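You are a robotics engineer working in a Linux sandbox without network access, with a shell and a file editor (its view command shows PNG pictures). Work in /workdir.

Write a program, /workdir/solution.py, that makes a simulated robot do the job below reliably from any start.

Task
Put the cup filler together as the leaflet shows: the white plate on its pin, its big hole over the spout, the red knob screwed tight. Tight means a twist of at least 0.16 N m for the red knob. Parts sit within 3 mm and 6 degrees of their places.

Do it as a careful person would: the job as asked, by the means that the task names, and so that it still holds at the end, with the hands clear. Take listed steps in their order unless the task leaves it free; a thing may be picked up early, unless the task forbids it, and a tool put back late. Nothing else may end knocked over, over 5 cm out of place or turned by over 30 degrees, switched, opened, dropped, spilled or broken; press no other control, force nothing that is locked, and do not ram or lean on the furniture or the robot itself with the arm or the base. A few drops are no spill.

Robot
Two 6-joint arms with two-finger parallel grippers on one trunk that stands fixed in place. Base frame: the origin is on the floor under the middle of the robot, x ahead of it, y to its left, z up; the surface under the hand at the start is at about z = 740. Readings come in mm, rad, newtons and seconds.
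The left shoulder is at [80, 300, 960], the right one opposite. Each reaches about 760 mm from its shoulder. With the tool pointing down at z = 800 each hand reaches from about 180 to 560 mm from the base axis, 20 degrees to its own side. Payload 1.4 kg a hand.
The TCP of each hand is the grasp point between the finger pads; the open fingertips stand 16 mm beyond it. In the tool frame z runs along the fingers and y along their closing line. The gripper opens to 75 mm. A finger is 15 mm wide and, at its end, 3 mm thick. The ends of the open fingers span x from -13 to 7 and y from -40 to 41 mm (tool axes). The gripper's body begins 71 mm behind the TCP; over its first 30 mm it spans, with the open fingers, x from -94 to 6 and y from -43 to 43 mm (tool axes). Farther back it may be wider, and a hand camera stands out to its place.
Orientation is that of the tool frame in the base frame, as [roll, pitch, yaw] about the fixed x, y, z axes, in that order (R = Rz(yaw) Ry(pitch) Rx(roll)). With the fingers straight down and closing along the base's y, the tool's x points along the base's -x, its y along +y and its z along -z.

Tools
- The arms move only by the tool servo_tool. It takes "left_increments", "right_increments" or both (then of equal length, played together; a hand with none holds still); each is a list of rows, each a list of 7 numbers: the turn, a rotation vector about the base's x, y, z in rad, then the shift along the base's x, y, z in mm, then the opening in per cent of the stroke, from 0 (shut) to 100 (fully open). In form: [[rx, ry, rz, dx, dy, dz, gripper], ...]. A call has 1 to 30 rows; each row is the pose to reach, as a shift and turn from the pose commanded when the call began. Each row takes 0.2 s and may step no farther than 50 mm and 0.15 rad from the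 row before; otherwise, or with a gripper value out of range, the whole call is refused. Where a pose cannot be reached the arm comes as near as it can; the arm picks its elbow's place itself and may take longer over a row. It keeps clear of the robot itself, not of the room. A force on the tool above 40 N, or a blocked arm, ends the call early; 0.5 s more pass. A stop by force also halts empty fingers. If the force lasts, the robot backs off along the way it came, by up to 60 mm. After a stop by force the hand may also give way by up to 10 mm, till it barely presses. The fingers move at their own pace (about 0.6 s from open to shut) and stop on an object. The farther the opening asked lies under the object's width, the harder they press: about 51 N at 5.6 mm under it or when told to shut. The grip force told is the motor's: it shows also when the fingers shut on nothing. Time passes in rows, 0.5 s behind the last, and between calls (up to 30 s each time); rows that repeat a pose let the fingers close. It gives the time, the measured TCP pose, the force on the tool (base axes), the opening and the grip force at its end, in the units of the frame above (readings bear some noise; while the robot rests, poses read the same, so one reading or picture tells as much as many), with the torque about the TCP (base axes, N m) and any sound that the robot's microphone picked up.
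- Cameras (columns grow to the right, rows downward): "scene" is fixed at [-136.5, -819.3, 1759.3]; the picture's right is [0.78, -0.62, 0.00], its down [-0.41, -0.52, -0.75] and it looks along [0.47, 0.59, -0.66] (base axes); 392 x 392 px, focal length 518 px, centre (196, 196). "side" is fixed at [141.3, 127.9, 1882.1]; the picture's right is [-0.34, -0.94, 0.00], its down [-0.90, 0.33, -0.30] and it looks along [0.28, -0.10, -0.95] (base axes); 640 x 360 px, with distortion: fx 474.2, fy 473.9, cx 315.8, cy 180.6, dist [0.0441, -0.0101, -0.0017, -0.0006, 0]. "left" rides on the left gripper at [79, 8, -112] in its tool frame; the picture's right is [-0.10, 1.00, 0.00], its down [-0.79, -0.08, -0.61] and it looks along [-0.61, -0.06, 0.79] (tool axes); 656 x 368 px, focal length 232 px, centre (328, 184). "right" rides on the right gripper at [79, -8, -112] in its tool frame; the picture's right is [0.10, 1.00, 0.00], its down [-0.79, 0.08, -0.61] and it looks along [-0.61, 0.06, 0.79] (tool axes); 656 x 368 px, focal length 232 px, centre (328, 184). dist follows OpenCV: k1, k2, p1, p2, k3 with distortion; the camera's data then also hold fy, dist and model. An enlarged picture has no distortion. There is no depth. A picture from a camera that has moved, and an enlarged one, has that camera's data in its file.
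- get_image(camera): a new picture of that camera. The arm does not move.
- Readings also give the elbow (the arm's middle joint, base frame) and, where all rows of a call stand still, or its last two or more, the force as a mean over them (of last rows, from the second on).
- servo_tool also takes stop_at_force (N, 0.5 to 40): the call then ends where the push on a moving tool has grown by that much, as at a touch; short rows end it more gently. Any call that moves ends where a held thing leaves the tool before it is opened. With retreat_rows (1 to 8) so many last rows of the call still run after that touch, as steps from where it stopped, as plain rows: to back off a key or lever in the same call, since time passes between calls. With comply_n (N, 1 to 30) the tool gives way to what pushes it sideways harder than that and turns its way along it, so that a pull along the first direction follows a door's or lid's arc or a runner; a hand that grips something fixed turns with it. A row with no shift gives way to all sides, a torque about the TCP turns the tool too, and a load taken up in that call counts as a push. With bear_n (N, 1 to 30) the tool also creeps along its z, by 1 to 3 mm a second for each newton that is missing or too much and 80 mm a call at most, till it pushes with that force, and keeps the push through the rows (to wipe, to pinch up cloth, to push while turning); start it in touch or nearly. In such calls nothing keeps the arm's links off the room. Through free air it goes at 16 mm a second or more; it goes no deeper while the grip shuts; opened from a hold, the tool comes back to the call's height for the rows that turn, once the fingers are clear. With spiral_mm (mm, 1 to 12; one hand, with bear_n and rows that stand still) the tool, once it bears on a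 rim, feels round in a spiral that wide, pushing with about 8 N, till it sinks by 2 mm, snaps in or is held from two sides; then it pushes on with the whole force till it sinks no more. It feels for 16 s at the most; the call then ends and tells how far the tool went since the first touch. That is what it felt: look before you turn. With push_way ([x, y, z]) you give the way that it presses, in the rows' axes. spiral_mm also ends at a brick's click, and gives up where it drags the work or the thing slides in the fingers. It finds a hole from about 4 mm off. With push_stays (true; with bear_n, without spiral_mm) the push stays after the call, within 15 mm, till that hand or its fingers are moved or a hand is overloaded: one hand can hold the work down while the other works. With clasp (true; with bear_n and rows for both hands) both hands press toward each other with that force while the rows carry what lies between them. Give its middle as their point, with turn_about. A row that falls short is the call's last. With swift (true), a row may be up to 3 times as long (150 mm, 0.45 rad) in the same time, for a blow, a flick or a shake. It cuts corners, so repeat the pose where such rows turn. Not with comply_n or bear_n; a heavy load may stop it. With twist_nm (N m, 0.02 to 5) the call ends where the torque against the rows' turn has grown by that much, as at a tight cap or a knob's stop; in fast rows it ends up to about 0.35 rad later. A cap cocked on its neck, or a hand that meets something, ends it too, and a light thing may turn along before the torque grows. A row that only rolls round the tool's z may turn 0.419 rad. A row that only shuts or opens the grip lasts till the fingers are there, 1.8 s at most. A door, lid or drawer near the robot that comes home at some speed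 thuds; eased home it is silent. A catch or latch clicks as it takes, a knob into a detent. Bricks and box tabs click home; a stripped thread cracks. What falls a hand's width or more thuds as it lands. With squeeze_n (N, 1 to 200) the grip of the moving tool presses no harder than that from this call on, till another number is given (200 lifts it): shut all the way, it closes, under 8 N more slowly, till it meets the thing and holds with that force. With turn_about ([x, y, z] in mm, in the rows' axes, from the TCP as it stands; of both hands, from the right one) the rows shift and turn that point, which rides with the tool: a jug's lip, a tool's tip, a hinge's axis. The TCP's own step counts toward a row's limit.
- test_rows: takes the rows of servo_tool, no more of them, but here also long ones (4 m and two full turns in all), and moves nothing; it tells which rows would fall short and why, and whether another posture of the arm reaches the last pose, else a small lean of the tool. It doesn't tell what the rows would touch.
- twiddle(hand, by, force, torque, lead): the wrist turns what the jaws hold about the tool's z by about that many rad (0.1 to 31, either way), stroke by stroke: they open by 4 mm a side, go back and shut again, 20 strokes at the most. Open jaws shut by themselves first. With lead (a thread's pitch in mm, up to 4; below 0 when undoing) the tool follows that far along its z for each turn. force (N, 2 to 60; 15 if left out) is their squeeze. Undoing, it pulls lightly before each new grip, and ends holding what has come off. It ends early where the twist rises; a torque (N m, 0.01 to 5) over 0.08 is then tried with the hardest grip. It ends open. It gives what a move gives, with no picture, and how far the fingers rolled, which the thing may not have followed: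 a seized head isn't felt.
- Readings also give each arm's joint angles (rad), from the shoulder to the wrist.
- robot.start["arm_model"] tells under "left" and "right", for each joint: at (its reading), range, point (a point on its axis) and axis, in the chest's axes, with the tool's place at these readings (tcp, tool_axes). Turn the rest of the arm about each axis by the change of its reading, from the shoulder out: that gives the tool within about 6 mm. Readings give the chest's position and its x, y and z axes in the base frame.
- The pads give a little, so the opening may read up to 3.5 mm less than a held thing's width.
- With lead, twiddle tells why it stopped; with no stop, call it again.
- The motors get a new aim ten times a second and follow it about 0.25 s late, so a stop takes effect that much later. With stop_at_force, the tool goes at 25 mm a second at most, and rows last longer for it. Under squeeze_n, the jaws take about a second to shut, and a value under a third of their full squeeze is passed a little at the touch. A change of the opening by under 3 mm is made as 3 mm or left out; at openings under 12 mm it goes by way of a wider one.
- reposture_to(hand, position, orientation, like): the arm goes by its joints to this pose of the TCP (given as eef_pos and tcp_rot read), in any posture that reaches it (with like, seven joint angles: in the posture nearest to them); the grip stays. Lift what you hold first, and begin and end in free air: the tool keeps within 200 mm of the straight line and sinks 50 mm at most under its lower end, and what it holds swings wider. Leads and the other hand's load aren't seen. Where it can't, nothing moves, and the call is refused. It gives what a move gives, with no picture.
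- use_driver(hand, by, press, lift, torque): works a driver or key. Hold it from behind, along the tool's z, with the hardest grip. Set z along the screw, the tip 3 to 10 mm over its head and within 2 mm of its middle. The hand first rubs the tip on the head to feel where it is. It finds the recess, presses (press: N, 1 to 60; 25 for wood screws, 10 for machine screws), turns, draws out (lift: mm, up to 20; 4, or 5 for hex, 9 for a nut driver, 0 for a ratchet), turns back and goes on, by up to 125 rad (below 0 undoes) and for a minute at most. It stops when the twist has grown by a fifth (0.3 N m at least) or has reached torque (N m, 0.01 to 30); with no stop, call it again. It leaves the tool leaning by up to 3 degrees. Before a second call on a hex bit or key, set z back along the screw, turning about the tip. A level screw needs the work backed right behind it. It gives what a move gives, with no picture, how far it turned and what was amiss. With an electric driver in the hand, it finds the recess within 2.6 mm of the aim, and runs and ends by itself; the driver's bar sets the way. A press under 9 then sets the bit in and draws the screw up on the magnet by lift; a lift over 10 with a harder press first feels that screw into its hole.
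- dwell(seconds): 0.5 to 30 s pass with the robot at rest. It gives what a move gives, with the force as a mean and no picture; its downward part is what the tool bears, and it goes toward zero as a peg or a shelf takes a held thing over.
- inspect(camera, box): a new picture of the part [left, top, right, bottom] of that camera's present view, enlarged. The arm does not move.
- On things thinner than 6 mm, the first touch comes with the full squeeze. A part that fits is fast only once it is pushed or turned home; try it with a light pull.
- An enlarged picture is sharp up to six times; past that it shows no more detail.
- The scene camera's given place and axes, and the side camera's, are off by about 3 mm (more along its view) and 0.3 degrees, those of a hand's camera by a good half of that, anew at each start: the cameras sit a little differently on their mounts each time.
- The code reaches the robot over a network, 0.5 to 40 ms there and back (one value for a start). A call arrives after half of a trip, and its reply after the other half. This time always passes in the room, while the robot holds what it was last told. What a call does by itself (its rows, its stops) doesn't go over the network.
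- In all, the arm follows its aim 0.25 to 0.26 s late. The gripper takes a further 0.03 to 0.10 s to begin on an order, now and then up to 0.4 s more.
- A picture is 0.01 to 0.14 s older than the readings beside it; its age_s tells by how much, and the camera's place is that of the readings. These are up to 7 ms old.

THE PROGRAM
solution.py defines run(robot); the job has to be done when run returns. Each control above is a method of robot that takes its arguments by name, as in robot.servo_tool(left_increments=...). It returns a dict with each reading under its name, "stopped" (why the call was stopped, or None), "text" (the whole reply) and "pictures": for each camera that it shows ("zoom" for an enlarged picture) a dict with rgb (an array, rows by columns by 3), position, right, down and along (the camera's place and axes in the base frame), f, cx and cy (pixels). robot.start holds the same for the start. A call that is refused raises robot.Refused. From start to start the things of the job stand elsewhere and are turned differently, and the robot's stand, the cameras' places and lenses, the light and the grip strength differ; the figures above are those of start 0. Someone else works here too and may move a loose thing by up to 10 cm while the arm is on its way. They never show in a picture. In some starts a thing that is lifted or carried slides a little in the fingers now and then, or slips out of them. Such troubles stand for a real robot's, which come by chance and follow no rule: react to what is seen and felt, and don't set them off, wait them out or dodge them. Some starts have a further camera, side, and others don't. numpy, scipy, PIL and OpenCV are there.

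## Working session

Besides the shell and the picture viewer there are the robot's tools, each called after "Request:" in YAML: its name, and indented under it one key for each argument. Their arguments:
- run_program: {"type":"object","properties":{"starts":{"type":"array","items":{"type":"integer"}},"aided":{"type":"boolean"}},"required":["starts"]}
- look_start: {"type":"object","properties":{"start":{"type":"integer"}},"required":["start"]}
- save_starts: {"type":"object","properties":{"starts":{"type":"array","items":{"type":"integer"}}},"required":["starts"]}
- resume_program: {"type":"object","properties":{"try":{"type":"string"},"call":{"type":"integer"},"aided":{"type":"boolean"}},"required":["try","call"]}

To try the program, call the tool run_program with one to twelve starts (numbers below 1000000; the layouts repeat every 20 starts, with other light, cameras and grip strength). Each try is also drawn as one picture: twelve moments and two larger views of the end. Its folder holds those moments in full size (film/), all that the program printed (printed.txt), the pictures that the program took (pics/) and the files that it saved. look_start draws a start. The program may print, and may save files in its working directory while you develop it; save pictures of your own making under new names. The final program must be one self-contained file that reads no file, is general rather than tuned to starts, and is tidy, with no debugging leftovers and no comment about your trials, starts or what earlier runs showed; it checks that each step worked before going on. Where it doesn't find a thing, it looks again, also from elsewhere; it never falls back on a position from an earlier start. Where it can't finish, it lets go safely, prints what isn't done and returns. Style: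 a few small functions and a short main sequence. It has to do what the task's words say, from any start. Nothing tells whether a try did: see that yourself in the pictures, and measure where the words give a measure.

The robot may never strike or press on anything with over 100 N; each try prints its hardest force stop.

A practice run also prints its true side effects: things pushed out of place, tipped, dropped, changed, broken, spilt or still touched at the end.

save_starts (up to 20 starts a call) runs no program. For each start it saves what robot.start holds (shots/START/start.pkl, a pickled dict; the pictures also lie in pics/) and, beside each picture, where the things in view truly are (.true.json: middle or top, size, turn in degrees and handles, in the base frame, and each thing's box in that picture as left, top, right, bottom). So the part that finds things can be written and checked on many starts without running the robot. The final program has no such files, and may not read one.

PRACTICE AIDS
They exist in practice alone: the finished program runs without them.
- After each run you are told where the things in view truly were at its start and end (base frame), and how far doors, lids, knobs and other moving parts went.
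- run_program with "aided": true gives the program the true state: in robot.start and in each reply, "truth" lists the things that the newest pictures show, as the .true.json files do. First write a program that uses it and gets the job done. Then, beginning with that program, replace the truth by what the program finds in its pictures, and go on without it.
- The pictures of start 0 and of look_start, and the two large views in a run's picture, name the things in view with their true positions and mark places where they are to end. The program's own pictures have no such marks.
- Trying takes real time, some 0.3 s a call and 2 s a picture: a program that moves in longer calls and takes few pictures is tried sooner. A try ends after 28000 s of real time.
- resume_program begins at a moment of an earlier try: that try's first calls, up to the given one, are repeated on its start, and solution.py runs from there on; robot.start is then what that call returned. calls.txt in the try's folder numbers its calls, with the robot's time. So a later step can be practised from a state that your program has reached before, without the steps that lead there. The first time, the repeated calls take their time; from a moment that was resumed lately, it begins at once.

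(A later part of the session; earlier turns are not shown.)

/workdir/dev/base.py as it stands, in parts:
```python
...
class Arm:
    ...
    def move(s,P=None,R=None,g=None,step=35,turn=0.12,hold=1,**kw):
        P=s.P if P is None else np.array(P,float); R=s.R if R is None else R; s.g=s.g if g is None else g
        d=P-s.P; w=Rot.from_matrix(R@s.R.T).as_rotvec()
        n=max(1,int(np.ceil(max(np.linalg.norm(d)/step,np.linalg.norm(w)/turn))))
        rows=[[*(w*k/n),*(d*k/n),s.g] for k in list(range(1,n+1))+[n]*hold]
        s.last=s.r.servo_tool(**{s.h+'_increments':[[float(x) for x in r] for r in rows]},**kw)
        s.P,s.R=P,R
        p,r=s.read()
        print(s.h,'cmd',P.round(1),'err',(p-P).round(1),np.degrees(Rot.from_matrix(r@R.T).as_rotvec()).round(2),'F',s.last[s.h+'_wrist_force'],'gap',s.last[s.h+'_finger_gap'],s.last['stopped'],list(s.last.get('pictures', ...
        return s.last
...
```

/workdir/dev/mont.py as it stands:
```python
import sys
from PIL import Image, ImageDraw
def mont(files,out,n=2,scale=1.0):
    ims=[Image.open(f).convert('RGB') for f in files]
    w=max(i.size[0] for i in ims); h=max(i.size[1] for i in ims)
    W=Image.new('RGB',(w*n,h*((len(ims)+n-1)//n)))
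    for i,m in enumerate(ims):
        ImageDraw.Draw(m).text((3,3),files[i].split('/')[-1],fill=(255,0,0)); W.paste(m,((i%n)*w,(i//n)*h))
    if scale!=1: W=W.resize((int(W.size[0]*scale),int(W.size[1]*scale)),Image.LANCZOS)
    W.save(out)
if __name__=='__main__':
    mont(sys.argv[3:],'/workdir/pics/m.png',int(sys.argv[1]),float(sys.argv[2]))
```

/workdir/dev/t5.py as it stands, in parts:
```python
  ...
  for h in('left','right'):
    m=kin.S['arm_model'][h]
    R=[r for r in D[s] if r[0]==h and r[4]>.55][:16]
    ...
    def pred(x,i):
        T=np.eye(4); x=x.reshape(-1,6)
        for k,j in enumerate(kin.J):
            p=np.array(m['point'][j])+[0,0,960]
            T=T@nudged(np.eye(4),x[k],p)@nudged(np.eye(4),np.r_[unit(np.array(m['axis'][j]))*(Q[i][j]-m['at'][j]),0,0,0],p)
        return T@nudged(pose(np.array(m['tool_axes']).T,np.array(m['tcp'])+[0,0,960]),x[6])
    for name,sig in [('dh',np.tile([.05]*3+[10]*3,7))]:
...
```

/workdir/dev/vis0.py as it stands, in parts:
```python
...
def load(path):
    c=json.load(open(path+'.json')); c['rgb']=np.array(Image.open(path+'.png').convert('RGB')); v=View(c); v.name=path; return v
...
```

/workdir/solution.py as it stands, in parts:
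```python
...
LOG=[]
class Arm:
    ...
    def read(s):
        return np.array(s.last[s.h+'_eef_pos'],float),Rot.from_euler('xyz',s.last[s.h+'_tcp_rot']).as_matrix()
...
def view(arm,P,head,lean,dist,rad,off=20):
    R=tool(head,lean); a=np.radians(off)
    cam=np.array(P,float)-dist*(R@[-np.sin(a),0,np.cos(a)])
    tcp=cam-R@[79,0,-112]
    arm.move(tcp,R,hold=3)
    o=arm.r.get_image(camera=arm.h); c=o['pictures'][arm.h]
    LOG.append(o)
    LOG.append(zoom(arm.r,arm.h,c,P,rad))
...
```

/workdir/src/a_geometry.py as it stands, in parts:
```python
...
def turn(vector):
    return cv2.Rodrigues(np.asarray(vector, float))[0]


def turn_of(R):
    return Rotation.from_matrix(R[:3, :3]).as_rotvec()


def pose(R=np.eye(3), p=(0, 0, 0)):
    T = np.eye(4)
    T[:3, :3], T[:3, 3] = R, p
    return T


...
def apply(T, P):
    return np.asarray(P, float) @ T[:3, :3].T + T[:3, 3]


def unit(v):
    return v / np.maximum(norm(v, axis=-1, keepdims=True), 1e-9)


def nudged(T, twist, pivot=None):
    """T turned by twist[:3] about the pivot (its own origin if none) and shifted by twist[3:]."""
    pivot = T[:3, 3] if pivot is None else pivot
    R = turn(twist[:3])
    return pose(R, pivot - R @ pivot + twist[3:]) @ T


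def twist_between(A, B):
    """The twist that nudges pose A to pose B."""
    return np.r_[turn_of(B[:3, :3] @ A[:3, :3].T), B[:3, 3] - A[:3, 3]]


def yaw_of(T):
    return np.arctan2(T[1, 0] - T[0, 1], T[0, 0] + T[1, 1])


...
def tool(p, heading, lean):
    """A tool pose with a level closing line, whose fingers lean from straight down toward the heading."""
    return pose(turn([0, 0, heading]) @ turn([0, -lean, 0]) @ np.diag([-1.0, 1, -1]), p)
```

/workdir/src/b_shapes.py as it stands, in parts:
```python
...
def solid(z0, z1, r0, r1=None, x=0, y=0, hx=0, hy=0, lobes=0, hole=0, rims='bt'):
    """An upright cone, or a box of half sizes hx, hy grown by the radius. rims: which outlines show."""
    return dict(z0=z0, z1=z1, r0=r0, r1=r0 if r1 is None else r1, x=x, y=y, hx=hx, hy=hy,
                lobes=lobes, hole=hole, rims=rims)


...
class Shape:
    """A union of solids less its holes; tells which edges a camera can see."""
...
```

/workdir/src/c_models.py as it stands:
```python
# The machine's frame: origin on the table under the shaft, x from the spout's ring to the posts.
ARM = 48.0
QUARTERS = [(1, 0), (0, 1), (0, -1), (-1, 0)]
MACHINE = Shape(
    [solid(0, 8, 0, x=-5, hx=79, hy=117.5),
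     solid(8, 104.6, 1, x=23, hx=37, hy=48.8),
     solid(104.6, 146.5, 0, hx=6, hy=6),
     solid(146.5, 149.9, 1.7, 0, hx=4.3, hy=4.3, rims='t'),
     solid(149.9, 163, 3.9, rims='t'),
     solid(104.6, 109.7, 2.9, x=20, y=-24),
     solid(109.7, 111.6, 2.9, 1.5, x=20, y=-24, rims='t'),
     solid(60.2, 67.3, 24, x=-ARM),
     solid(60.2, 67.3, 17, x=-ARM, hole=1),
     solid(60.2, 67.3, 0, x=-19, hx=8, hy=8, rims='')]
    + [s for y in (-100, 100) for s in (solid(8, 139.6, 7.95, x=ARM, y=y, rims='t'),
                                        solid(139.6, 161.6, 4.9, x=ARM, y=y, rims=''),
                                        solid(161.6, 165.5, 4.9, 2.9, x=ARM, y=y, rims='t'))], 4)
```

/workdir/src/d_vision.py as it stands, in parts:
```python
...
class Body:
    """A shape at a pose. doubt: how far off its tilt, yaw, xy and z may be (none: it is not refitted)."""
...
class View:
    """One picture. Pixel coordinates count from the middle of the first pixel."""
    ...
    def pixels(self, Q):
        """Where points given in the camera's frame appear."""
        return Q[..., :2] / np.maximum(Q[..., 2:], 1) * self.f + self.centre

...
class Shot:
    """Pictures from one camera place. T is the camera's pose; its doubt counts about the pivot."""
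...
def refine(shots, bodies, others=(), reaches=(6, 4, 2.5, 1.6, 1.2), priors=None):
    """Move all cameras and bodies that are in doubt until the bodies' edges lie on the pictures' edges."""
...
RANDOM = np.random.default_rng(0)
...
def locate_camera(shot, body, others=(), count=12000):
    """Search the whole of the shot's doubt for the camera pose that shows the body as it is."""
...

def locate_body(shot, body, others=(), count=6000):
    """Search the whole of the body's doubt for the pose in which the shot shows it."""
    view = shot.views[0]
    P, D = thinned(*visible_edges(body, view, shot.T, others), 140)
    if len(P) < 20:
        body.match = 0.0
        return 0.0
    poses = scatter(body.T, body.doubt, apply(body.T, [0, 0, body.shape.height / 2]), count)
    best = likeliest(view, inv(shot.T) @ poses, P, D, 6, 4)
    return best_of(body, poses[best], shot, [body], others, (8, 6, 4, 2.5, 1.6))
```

View /workdir/start0/pics/000_side.png

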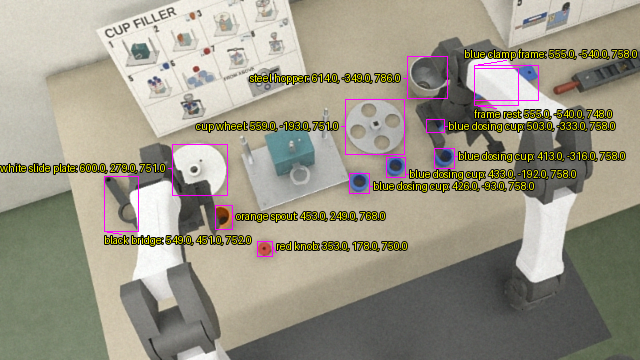

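View /workdir/start0/pics/000_left.png

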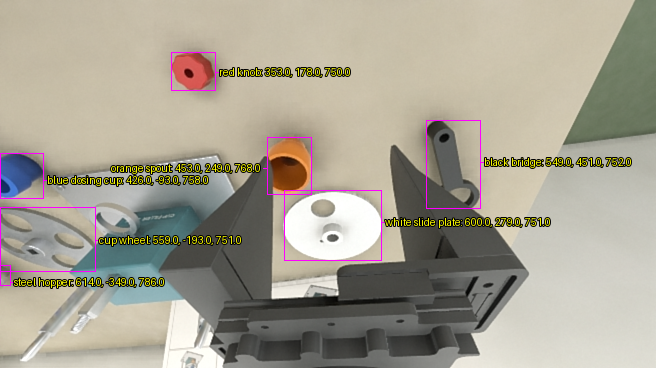

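```bash
cd /workdir/dev; cat > t6.py <<'E'
from lib import *
D=pickle.load(open('err.pkl','rb'))
for s,h in((0,'left'),(1,'right')):
    R=[r for r in D[s] if r[0]==h][15:]
    r0=R[0]
    for r in R: print(h[0],'cmd',r[5][0]-r0[5][0],'read-cmd',r[1][:3,3]-r[5][0],turn_of(r[1][:3,:3]@r[5][1].T)/DEG,'true',r[2][:3,3]-r0[2][:3,3])
print({str(pickle.load(open(f'../shots/{s}/start.pkl','rb'))['chest position']) for s in range(20)})
E
python3 t6.py; python3 mont.py 4 0.5 $(for s in 1 2 3 4 5 6 7 8; do echo ../shots/$s/pics/000_left.png ../shots/$s/pics/000_right.png; done)
```

```text
l cmd [0. 0. 0.] read-cmd [-2.4   1.02  0.5 ] [ 0.19  0.15 -0.37] true [0. 0. 0.]
l cmd [0.7 0.  0. ] read-cmd [-1.85  0.22  0.65] [ 0.17  0.09 -0.36] true [ 1.47 -0.79 -0.12]
l cmd [1.4 0.  0. ] read-cmd [-1.69  0.06  0.65] [ 0.15  0.05 -0.34] true [ 2.17 -1.16 -0.12]
l cmd [2.1 0.  0. ] read-cmd [-1.22 -0.21  0.61] [ 0.1  -0.   -0.31] true [ 3.21 -1.71  0.17]
l cmd [1.4 0.  0. ] read-cmd [-0.37 -0.15  0.06] [ 0.16  0.09 -0.29] true [ 3.16 -1.63 -0.61]
l cmd [0.7 0.  0. ] read-cmd [-0.03 -0.76  0.08] [ 0.16  0.08 -0.35] true [ 3.16 -1.59 -0.63]
l cmd [0. 0. 0.] read-cmd [-0.74 -0.17 -1.42] [ 0.22  0.2  -0.38] true [ 2.04 -0.99 -2.2 ]
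l cmd [0.  0.7 0. ] read-cmd [-0.32 -0.21 -1.15] [ 0.2   0.17 -0.29] true [ 2.05 -0.94 -2.03]
l cmd [0.  1.4 0. ] read-cmd [-0.98 -0.44 -0.63] [ 0.19  0.17 -0.25] true [ 1.41 -0.47 -1.73]
l cmd [0.  2.1 0. ] read-cmd [-0.98 -1.14 -0.63] [ 0.19  0.17 -0.25] true [ 1.39 -0.41 -1.72]
l cmd [0.  1.4 0. ] read-cmd [-0.98 -0.43 -0.63] [ 0.19  0.17 -0.25] true [ 1.38 -0.36 -1.73]
l cmd [0.  0.7 0. ] read-cmd [-0.81 -0.49 -0.28] [ 0.17  0.11 -0.32] true [ 2.02 -0.67 -1.07]
l cmd [0. 0. 0.] read-cmd [-0.8   0.21 -0.26] [ 0.16  0.1  -0.32] true [ 2.02 -0.67 -1.01]
l cmd [ 0.   0.  -0.7] read-cmd [-0.8   0.21  0.55] [ 0.16  0.09 -0.32] true [ 2.05 -0.7  -0.97]
l cmd [ 0.   0.  -1.4] read-cmd [-0.54  0.49  0.68] [ 0.15  0.08 -0.27] true [ 2.2  -0.75 -1.28]
l cmd [ 0.   0.  -2.1] read-cmd [-0.9   0.1   0.95] [ 0.17  0.09 -0.32] true [ 2.05 -0.64 -1.73]
l cmd [ 0.   0.  -1.4] read-cmd [ 0.13 -0.09  0.23] [ 0.14  0.06 -0.31] true [ 2.64 -0.98 -1.79]
l cmd [ 0.   0.  -0.7] read-cmd [-0.02 -0.58  0.05] [ 0.14  0.06 -0.35] true [ 2.68 -0.99 -1.63]
l cmd [0. 0. 0.] read-cmd [-0.01 -0.59 -0.63] [ 0.13  0.05 -0.35] true [ 2.73 -1.02 -1.56]
l cmd [  0.    0.  -10.5] read-cmd [-0.91 -0.44  0.6 ] [ 0.14  0.08 -0.33] true [  2.21  -0.75 -10.29]
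l cmd [0. 0. 0.] read-cmd [-1.05 -0.89  0.05] [ 0.14  0.1  -0.36] true [ 1.98 -0.9  -1.21]
l cmd [0. 0. 0.] read-cmd [-1.03 -0.86  0.06] [ 0.14  0.1  -0.34] true [ 2.   -0.94 -1.08]
r cmd [0. 0. 0.] read-cmd [-0.25 -0.17 -1.52] [0.11 0.15 0.32] true [0. 0. 0.]
r cmd [0.7 0.  0. ] read-cmd [-0.59 -0.37 -1.61] [0.11 0.14 0.27] true [0.13 0.12 0.01]
r cmd [1.4 0.  0. ] read-cmd [-0.36 -0.47 -1.  ] [0.2  0.09 0.18] true [0.72 0.23 0.61]
r cmd [2.1 0.  0. ] read-cmd [-1.05 -0.48 -0.99] [0.2  0.08 0.18] true [0.79 0.22 0.64]
r cmd [1.4 0.  0. ] read-cmd [-0.35 -0.48 -0.98] [0.2  0.08 0.18] true [0.84 0.2  0.7 ]
r cmd [0.7 0.  0. ] read-cmd [-0.13  0.07 -0.87] [0.21 0.07 0.25] true [0.86 0.18 0.73]
r cmd [0. 0. 0.] read-cmd [-0.54 -0.27 -1.7 ] [0.12 0.15 0.31] true [ 0.02 -0.53 -0.25]
r cmd [0.  0.7 0. ] read-cmd [-0.01 -0.41 -1.11] [0.18 0.08 0.32] true [ 0.48 -0.11  0.52]
r cmd [0.  1.4 0. ] read-cmd [-0.17 -0.01 -0.31] [0.23 0.06 0.3 ] true [1.   0.31 1.35]
r cmd [0.  2.1 0. ] read-cmd [-0.27 -0.71 -0.32] [0.23 0.06 0.3 ] true [0.97 0.32 1.28]
r cmd [0.  1.4 0. ] read-cmd [ 0.22 -0.68 -0.33] [0.23 0.07 0.22] true [0.94 0.26 1.33]
r cmd [0.  0.7 0. ] read-cmd [-0.02  0.03 -0.82] [0.2  0.1  0.23] true [0.76 0.23 0.94]
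r cmd [0. 0. 0.] read-cmd [ 0.06 -1.16 -1.68] [0.09 0.22 0.08] true [-0.01 -0.54 -0.09]
r cmd [ 0.   0.  -0.7] read-cmd [ 0.06 -1.16 -1.  ] [0.08 0.22 0.08] true [-0.01 -0.58 -0.11]
r cmd [ 0.   0.  -1.4] read-cmd [-0.44 -0.14 -0.24] [0.1  0.2  0.19] true [ 0.07 -0.48 -0.09]
r cmd [ 0.   0.  -2.1] read-cmd [-0.07  0.18 -0.11] [0.15 0.11 0.18] true [ 0.51 -0.12 -0.35]
r cmd [ 0.   0.  -1.4] read-cmd [ 0.32 -0.48 -0.6 ] [0.15 0.11 0.1 ] true [ 0.32 -0.25 -0.62]
r cmd [ 0.   0.  -0.7] read-cmd [ 0.21 -0.34 -1.17] [0.16 0.1  0.12] true [ 0.33 -0.27 -0.54]
r cmd [0. 0. 0.] read-cmd [ 0.09 -0.49 -1.06] [0.17 0.1  0.13] true [ 0.37 -0.26  0.24]
r cmd [  0.    0.  -10.5] read-cmd [-0.34  0.01  0.92] [0.21 0.08 0.17] true [ 0.16 -0.45 -7.64]
r cmd [0. 0. 0.] read-cmd [-0.24  0.9  -0.15] [0.22 0.08 0.26] true [0.73 0.09 1.23]
r cmd [0. 0. 0.] read-cmd [-0.24  1.01 -0.15] [0.22 0.08 0.27] true [0.77 0.14 1.34]
{'[-0.0, -0.0, 959.9]', '[0.0, 0.0, 960.0]', '[-0.0, -0.0, 960.1]', '[0.1, -0.0, 959.9]', '[-0.1, -0.1, 960.0]', '[-0.1, -0.2, 959.8]', '[-0.0, -0.1, 959.9]', '[0.1, 0.1, 960.0]', '[-0.1, -0.0, 960.0]', '[-0.1, 0.0, 960.2]', '[-0.2, -0.0, 960.0]', '[0.0, 0.2, 960.0]', '[0.0, -0.1, 959.9]', '[0.1, -0.2, 959.8]', '[0.0, 0.1, 959.9]', '[-0.1, 0.2, 959.9]', '[0.2, -0.0, 959.9]'}
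```

View /workdir/pics/m.png

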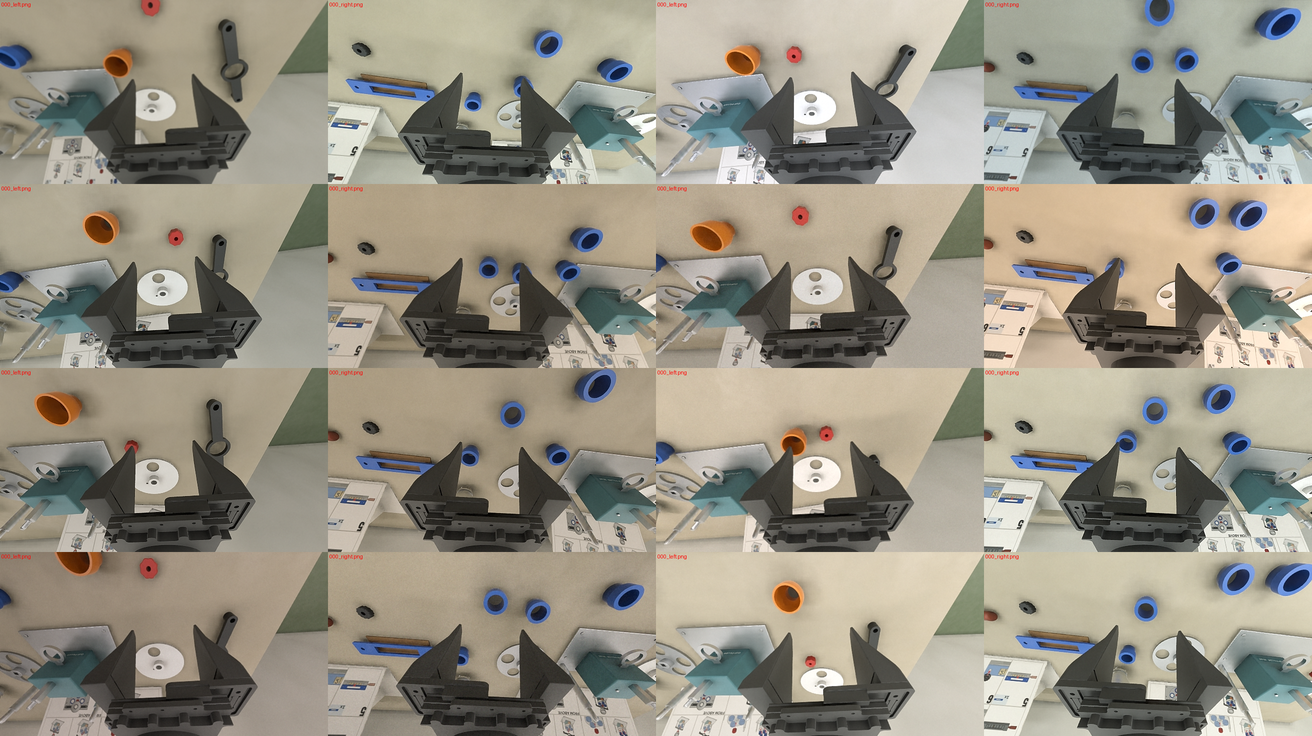

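```bash
cd /workdir/dev; python3 mont.py 5 0.7 $(for s in $(seq 0 19); do echo ../shots/$s/pics/000_scene.png; done)
```

```text
(no output)
```

View /workdir/pics/m.png

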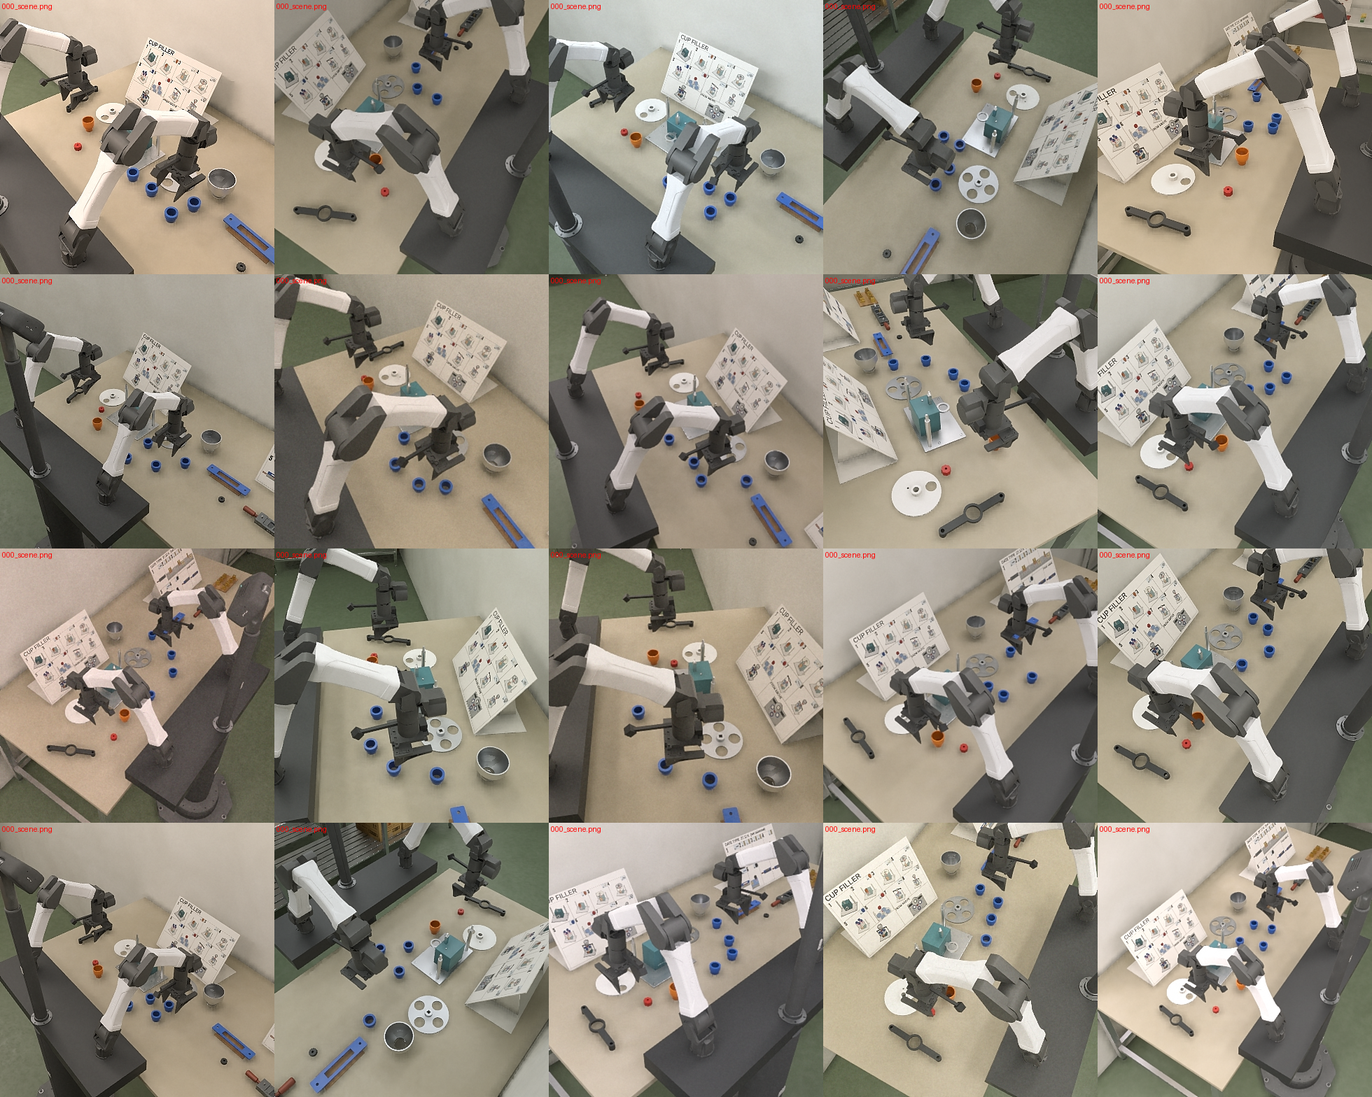

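```bash
cd /workdir; cat >> src/c_models.py <<'E'

SPOUT = Shape([solid(0, 19.3, 15.6, rims='b'), solid(19.3, 31.5, 20.9, 25.2, rims='b'), solid(31.5, 57, 25.2),
               solid(31.5, 57, 22, hole=1, rims='t'), solid(19.3, 31.5, 13, 22, hole=1, rims=''),
               solid(0, 19.3, 13, hole=1, rims='b')])
PLATE = Shape([solid(0, 5.9, 76), solid(5.9, 21.8, 16), solid(0, 21.8, 9.2, hole=1),
               solid(0, 5.9, 17.9, x=-ARM, hole=1), solid(0, 5.9, 3.4, x=20, y=-24, hole=1)])
WHEEL = Shape([solid(0, 5.9, 76), solid(5.9, 21.6, 15), solid(0, 21.6, 0, hx=6.25, hy=6.25, hole=1)]
              + [solid(0, 5.9, 20.2, x=ARM * x, y=ARM * y, hole=1) for x, y in QUARTERS])
CUP = Shape([solid(0, 21.4, 19.8, rims='b'), solid(21.4, 37, 23), solid(0, 37, 16, hole=1)])
KNOB = Shape([solid(0, 20, 15.4, lobes=0.7), solid(0, 20, 4.2, hole=1)], 2.5)
BRIDGE = Shape([solid(14, 23.8, 28), solid(14, 23.8, 11, hy=100), solid(14, 23.8, 21.2, hole=1)]
               + [s for y in (-100, 100) for s in (solid(0, 14, 11, y=y, rims='b'), solid(0, 23.8, 5.3, y=y, hole=1))])
HOPPER = Shape([solid(0, 11.8, 20, rims='b'), solid(11.8, 17.5, 26.2), solid(17.5, 62, 21.7, 48.4, rims=''),
                solid(62, 92, 48.4), solid(62, 92, 45.2, hole=1, rims='t'),
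                solid(17.5, 62, 18.7, 45.2, hole=1, rims='')])
TABLE = 740.0
E
cat > src/e_arm.py <<'E'
# ---------------------------------------------------------------- the arms

STROKE = 75.0
LEVER = np.array([200.0, 200, 200, 1, 1, 1])


class Chain:
    """An arm's joints as the robot describes them."""

    def __init__(self, model, chest):
        self.joints = [i for i, axis in enumerate(model['axis']) if norm(axis) > 0.5]
        self.rest, self.limits, self.axes, self.points = (
            np.array(model[k], float)[self.joints] for k in ('at', 'range', 'axis', 'point'))
        self.axes, self.chest = unit(self.axes), chest
        self.tcp = pose(Rotation.from_matrix(np.transpose(model['tool_axes'])).as_matrix(), model['tcp'])
        self.shoulder = apply(chest, self.points[0])

    def forward(self, q):
        """The tool's pose, and its twist for each joint."""
        T, axes, points = self.chest, [], []
        for axis, point, angle in zip(self.axes, self.points, q - self.rest):
            axes.append(T[:3, :3] @ axis), points.append(apply(T, point))
            R = turn(axis * angle)
            T = T @ pose(R, point - R @ point)
        T = T @ self.tcp
        return T, np.c_[axes, np.cross(axes, T[:3, 3] - points)].T

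    def solve(self, goal, q):
        """Joint angles near q for the goal, and by how much they miss it."""
        for _ in range(25):
            T, J = self.forward(q)
            miss, J = twist_between(T, goal) * LEVER, J * LEVER[:, None]
            if norm(miss) < 0.02:
                break
            step = np.linalg.solve(J.T @ J + 25 * np.eye(6), J.T @ miss)
            q = q + step * min(1, 0.4 / np.abs(step).max())
        return q, norm(miss)


class Arm:
    """One arm. It learns from sightings how its true pose T differs from its readings, and moves by true poses."""

    PRIOR = np.r_[[4 * DEG] * 6, doubt(0.5, 0.5, 30, 15), doubt(1, 1, 4, 4)]
    NOISE = doubt(0.5, 0.5, 2.5, 2.5)

    def __init__(self, robot, hand):
        start = robot.start
        self.robot, self.hand, self.side = robot, hand, 1 if hand == 'left' else -1
        self.chain = Chain(start['arm_model'][hand], pose(np.transpose(start['chest axes']), start['chest position']))
        self.errors, self.spread, self.sightings = np.zeros(18), np.diag(self.PRIOR ** 2), []
        self.leftover, self.opening = (np.zeros(6), np.zeros(3)), STROKE
        self.take(start)
        self.mount = inv(self.read) @ View(start['pictures'][hand]).told

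    def take(self, reply):
        value = {k[len(self.hand) + 1:]: v for k, v in reply.items() if k.startswith(self.hand + '_')}
        self.read = pose(Rotation.from_euler('xyz', value['tcp_rot']).as_matrix(), value['eef_pos'])
        self.q = self.chain.solve(self.read, np.array(value['joint angles'])[self.chain.joints])[0]
        self.gap, self.force, self.torque = value['finger_gap'], value['wrist_force'], value['wrist_torque']
        self.reply, modelled = reply, self.model(self.q)[0]
        self.T = nudged(modelled, self.unmodelled(modelled))

    def mounts(self):
        return nudged(np.eye(4), self.errors[6:12], self.chain.shoulder), nudged(np.eye(4), self.errors[12:])

    def model(self, q):
        """The true pose at these readings, and its twist for each of the errors."""
        base, tip = self.mounts()
        T, J = self.chain.forward(q + self.errors[:6])
        T, by_base = base @ T @ tip, np.eye(6)
        by_base[3:, :3] = np.cross(np.eye(3), T[:3, 3] - self.chain.shoulder).T
        return T, np.c_[J, by_base, np.kron(np.eye(2), T[:3, :3])]

    def unmodelled(self, T):
        """What the model missed at the last sighting, fading with the distance from there."""
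        twist, where = self.leftover
        return twist * np.exp(-(norm(T[:3, 3] - where) / 200) ** 4)

    def sighted(self, T, learn=False):
        """Take note that the tool truly stands at T."""
        if learn:
            self.sightings.append((self.q, T))
            for _ in range(3):
                H, g = np.diag(self.PRIOR ** -2), -self.errors / self.PRIOR ** 2
                for q, seen in self.sightings:
                    modelled, J = self.model(q)
                    H += (J.T / self.NOISE ** 2) @ J
                    g += (J.T / self.NOISE ** 2) @ twist_between(modelled, seen)
                self.spread = inv(H)
                self.errors += self.spread @ g
        self.T, self.leftover = T, (twist_between(self.model(self.q)[0], T), T[:3, 3])

    def doubt(self):
        J = self.model(self.q)[1]
        return np.sqrt(np.diag(J @ self.spread @ J.T) + (1.5 * self.NOISE) ** 2)

    def joints_for(self, T, q=None):
        """The joint readings at which the tool truly stands at T, and by how much they miss it."""
        base, tip = self.mounts()
        goal = inv(base) @ nudged(T, -self.unmodelled(T)) @ inv(tip)
        q, miss = self.chain.solve(goal, (self.q if q is None else q) + self.errors[:6])
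        return q - self.errors[:6], miss

    def room(self, T):
        """How far, in rad, the joints stay from their limits and the elbow from straight at T."""
        q, miss = self.joints_for(T, self.chain.rest)
        limits = self.chain.limits
        return -1.0 if miss > 1 else min((q - limits[:, 0]).min(), (limits[:, 1] - q).min(), q[2] - 0.35)

    def play(self, twists, **options):
        rows = [[*map(float, twist), 100 * self.opening / STROKE] for twist in twists]
        self.take(self.robot.servo_tool(**{self.hand + '_increments': rows}, **options))
        return self.reply['stopped']

    def move(self, T, pace=35.0, rest=2, **options):
        """Go straight to T, by pace mm a row. Returns why it stopped early, if it did."""
        twist = twist_between(self.read, self.chain.forward(self.joints_for(T)[0])[0])
        n = int(np.clip(np.ceil(max(norm(twist[3:]) / pace, norm(twist[:3]) / 0.11)), 1, 30 - rest))
        return self.play([twist * min(k / n, 1) for k in range(1, n + rest + 1)], **options)

    def grip(self, opening, **options):
        self.opening = float(np.clip(opening, 0, STROKE))
        self.play([np.zeros(6)] * 3, **options)

    def shot(self):
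        """The camera's whole picture."""
        picture = self.robot.get_image(camera=self.hand)['pictures'][self.hand]
        self.wide = View(picture, self.hand, self.gap)
        return Shot([self.wide], self.T @ self.mount, self.doubt(), self.T[:3, 3])

    def closeup(self, camera, point, radius):
        """An enlarged picture round a point, for the camera's true pose."""
        Q, size = apply(inv(camera), point), self.wide.size
        half = size / size[1] * np.clip(self.wide.f * radius / max(Q[2], 50), size[1] / 10, size[1] / 2.5)
        middle = np.clip(self.wide.pixels(Q), half, size - half)
        box = [int(v) for v in np.r_[middle - half, middle + half]]
        return View(self.robot.inspect(camera=self.hand, box=box)['pictures']['zoom'], self.hand, self.gap)

    def aimed(self, eye, target):
        """The tool pose that puts the camera at the eye, with the target clear of the fingers."""
        way = np.subtract(target, eye)
        T = tool(eye, np.arctan2(way[1], way[0]), np.arctan2(norm(way[:2]), -way[2]) - 18 * DEG)
        return T @ at(*-self.mount[:3, 3])
E
sed -i 's/\[a-d\]_/[a-f]_/' dev/lib.py
cd dev; cat > t7.py <<'E'
from lib import *
class R: start=pickle.load(open('../shots/0/start.pkl','rb'))
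A=Arm(R,'left')
for eye,tg in [((170,250,1080),(500,100,780)),((200,330,1080),(520,330,740)),((330,400,1050),(560,150,760)),((300,100,1020),(560,150,760)),((230,230,1100),(500,100,780)),((400,330,1050),(620,330,740)),((300,230,1000),(535,42,880))]:
    T=A.aimed(eye,tg); t=time.time(); q,m=A.joints_for(T); print(T[:3,3],round(np.arccos(-T[2,2])/DEG),q,round(m,2),round(A.room(T),2),time.time()-t)
for s in range(6):
    S=pickle.load(open(f'../shots/{s}/start.pkl','rb')); R.start=S
    for h in('left','right'):
        A=Arm(R,h); p=S['pictures'][h]; print(s,h,p['f'],p['cx'],p['cy'],p['rgb'].shape,A.mount[:3,3],turn_of(A.mount)/DEG)
E
python3 t7.py
```

```text
[ 281.99  190.33 1027.38] 32 [ 0.47 -0.43  2.03  0.98  1.59  0.03] 0.0 0.55 0.002747774124145508
[ 319.13  322.02 1012.08] 25 [-0.1  -0.28  1.95  1.03  1.53 -0.09] 0.0 0.51 0.0022721290588378906
[409.32 302.   995.45] 32 [-0.12  0.08  1.7   1.01  1.13 -0.87] 0.0 0.52 0.0019605159759521484
[421.03 115.15 956.82] 28 [0.54 0.3  1.58 0.89 1.88 0.67] 0.0 0.65 0.0021965503692626953
[ 333.73  171.2  1031.78] 25 [ 0.44 -0.11  1.73  1.07  1.57 -0.01] 0.0 0.46 0.0019326210021972656
[508.67 322.02 966.35] 17 [-0.05  0.6   1.09  1.15  1.56 -0.05] 0.01 0.38 0.0018496513366699219
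[401.74 138.39 988.79] 50 [ 0.36 -0.16  2.14  0.31  1.33 -0.21] 0.0 0.91 0.00225067138671875
0 left 232.5 328.0 184.0 (368, 656, 3) [  78.75    7.98 -112.27] [-28.42 -31.31  91.78]
0 right 232.5 328.0 184.0 (368, 656, 3) [  79.3    -7.48 -113.09] [-30.55 -27.62  81.14]
1 left 232.5 328.0 184.0 (368, 656, 3) [  78.69    7.82 -112.24] [-28.46 -31.29  91.76]
1 right 232.5 328.0 184.0 (368, 656, 3) [  79.11   -7.28 -112.87] [-30.6  -27.66  81.1 ]
2 left 232.5 328.0 184.0 (368, 656, 3) [  79.39    7.94 -112.1 ] [-28.41 -31.31  91.82]
2 right 232.5 328.0 184.0 (368, 656, 3) [  79.64   -7.74 -112.79] [-30.58 -27.73  81.06]
3 left 232.5 328.0 184.0 (368, 656, 3) [  78.59    7.85 -112.35] [-28.48 -31.28  91.78]
3 right 232.5 328.0 184.0 (368, 656, 3) [  78.72   -7.48 -112.83] [-30.55 -27.6   81.14]
4 left 232.5 328.0 184.0 (368, 656, 3) [  79.2     7.54 -112.57] [-28.32 -31.32  91.81]
4 right 232.5 328.0 184.0 (368, 656, 3) [  78.58   -7.51 -112.81] [-30.46 -27.65  81.24]
5 left 232.5 328.0 184.0 (368, 656, 3) [  79.18    8.02 -112.59] [-28.47 -31.39  91.82]
5 right 232.5 328.0 184.0 (368, 656, 3) [  79.15   -8.25 -112.98] [-30.6  -27.78  81.07]
```

```bash
cd /workdir; cat > src/f_scene.py <<'E'
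# ---------------------------------------------------------------- finding things

LOOKOUTS = [((170, 250, 1080), (500, 80, 780)), ((200, 330, 1080), (520, 310, 740)),
            ((330, 420, 1050), (560, 170, 760)), ((300, 130, 1020), (560, 170, 760))]


def teal_spot(view):
    """The middle of the largest teal patch, as a direction in the camera's frame."""
    r, g, b = np.moveaxis(view.smooth, 2, 0)
    mask = (g > 1.3 * r) & (b > 1.25 * r) & (b < 1.3 * g) & (g > 30) & view.free
    count, _, stats, middles = cv2.connectedComponentsWithStats(mask.astype(np.uint8))
    if count < 2 or stats[1:, 4].max() < 150:
        return None
    return np.r_[(middles[1 + stats[1:, 4].argmax()] - view.centre) / view.f, 1]


def spot_machine(shot):
    """The machine as it stands relative to the shot's camera, found without knowing where it is."""
    way = teal_spot(shot.views[0])
    if way is None:
        return None
    way, eye = shot.T[:3, :3] @ way, shot.T[:3, 3]
    middle = eye + way * (TABLE + 70 - eye[2]) / way[2]
    body = Body(MACHINE, at(middle[0] - 20, middle[1], TABLE), doubt(5, 7, 15, 15))
    for reach in (1, 2.5):
        locate_body(shot, body, count=40000, along=way * 20 * reach)
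        if body.match > 0.5:
            return body
    return None
E
python3 - <<'E'
s=open('/workdir/src/d_vision.py').read()
s=s.replace("def locate_body(shot, body, others=(), count=6000):","def locate_body(shot, body, others=(), count=6000, along=np.zeros(3)):")
s=s.replace("""body.shape.height / 2]), count)
""","""body.shape.height / 2]), count)
    poses[:, :3, 3] += RANDOM.normal(size=(count, 1)) * along
""")
open('/workdir/src/d_vision.py','w').write(s)
E
cat > build.py <<'E'
import glob,sys
parts=[open(f).read().strip('\n') for f in sorted(glob.glob('/workdir/src/[a-z]_*.py'))]+[open(f).read() for f in sys.argv[1:]]
open('/workdir/solution.py','w').write('\n\n\n'.join(parts).rstrip('\n')+'\n')
E
cat > dev/x1.py <<'E'
import pickle,time
np.set_printoptions(precision=1,suppress=True,linewidth=170)
def run(robot):
    arms=[Arm(robot,h) for h in('left','right')]; LOG=[]
    M=None
    for a in arms:
        for k,(eye,tg) in enumerate(LOOKOUTS):
            f=np.array([1,a.side,1])
            a.move(a.aimed(eye*f,tg*f)); sh=a.shot(); T0=a.T; t=time.time()
            if k==0:
                b=spot_machine(sh)
                print(a.hand,b and (b.match,b.T[:3,3],turn_of(b.T)/DEG))
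                if M is None: M=Body(MACHINE,at(*b.T[:2,3],TABLE,yaw_of(b.T)))
                sh.T=M.T@inv(b.T)@sh.T
            else: locate_camera(sh,M,count=20000)
            sh.views.append(a.closeup(sh.T,apply(M.T,[20,0,80]),130))
            refine([sh],[M],reaches=(3,2,1.6,1.2))
            e=twist_between(T0,sh.T@inv(a.mount))
            print(k,f'{sh.match:.2f}',e[:3]/DEG,e[3:],'doubt',sh.doubt[:3]/DEG,sh.doubt[3:],f'{time.time()-t:.1f}')
            a.sighted(sh.T@inv(a.mount),sh.match>.45)
            LOG.append((a.hand,sh.T,[(v.rgb,v.f,v.centre) for v in sh.views],a.gap))
        print(a.errors[:6]/DEG,a.errors[9:12],a.errors[15:])
        a.move(a.aimed(*[np.array(p)*f for p in LOOKOUTS[1]]))
    L,R=arms
    if abs(robot.start['left_eef_pos'][0]-399.7)<.05:
      for gap,(T,eye) in [(75,(tool((400,60,930),0,0),(380,-270,1100))),(30,(tool((400,60,930),0,0),(380,-270,1100))),(30,(tool((400,40,930),-60*DEG,30*DEG),(300,-240,1100))),(30,(tool((400,40,930),30*DEG,30*DEG),(400,-260,1070)))]:
        L.opening=gap; L.move(T); R.move(R.aimed(eye,(390,50,960)))
        for a in arms:
            sh=a.shot(); locate_camera(sh,M); refine([sh],[M],reaches=(3,2,1.6,1.2)); a.sighted(sh.T@inv(a.mount)); print(sh.match)
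        sh.views.append(R.closeup(sh.T,apply(L.T,[0,0,-70]),130))
        sh.views.append(R.closeup(sh.T,apply(L.T,[0,0,-20]),55))
        LOG.append(('grip',sh.T,[(v.rgb,v.f,v.centre) for v in sh.views],R.gap,L.T,L.gap))
    pickle.dump((M.T,LOG),open('log.pkl','wb'))
E
python3 build.py dev/x1.py
```

```text
(no output)
```

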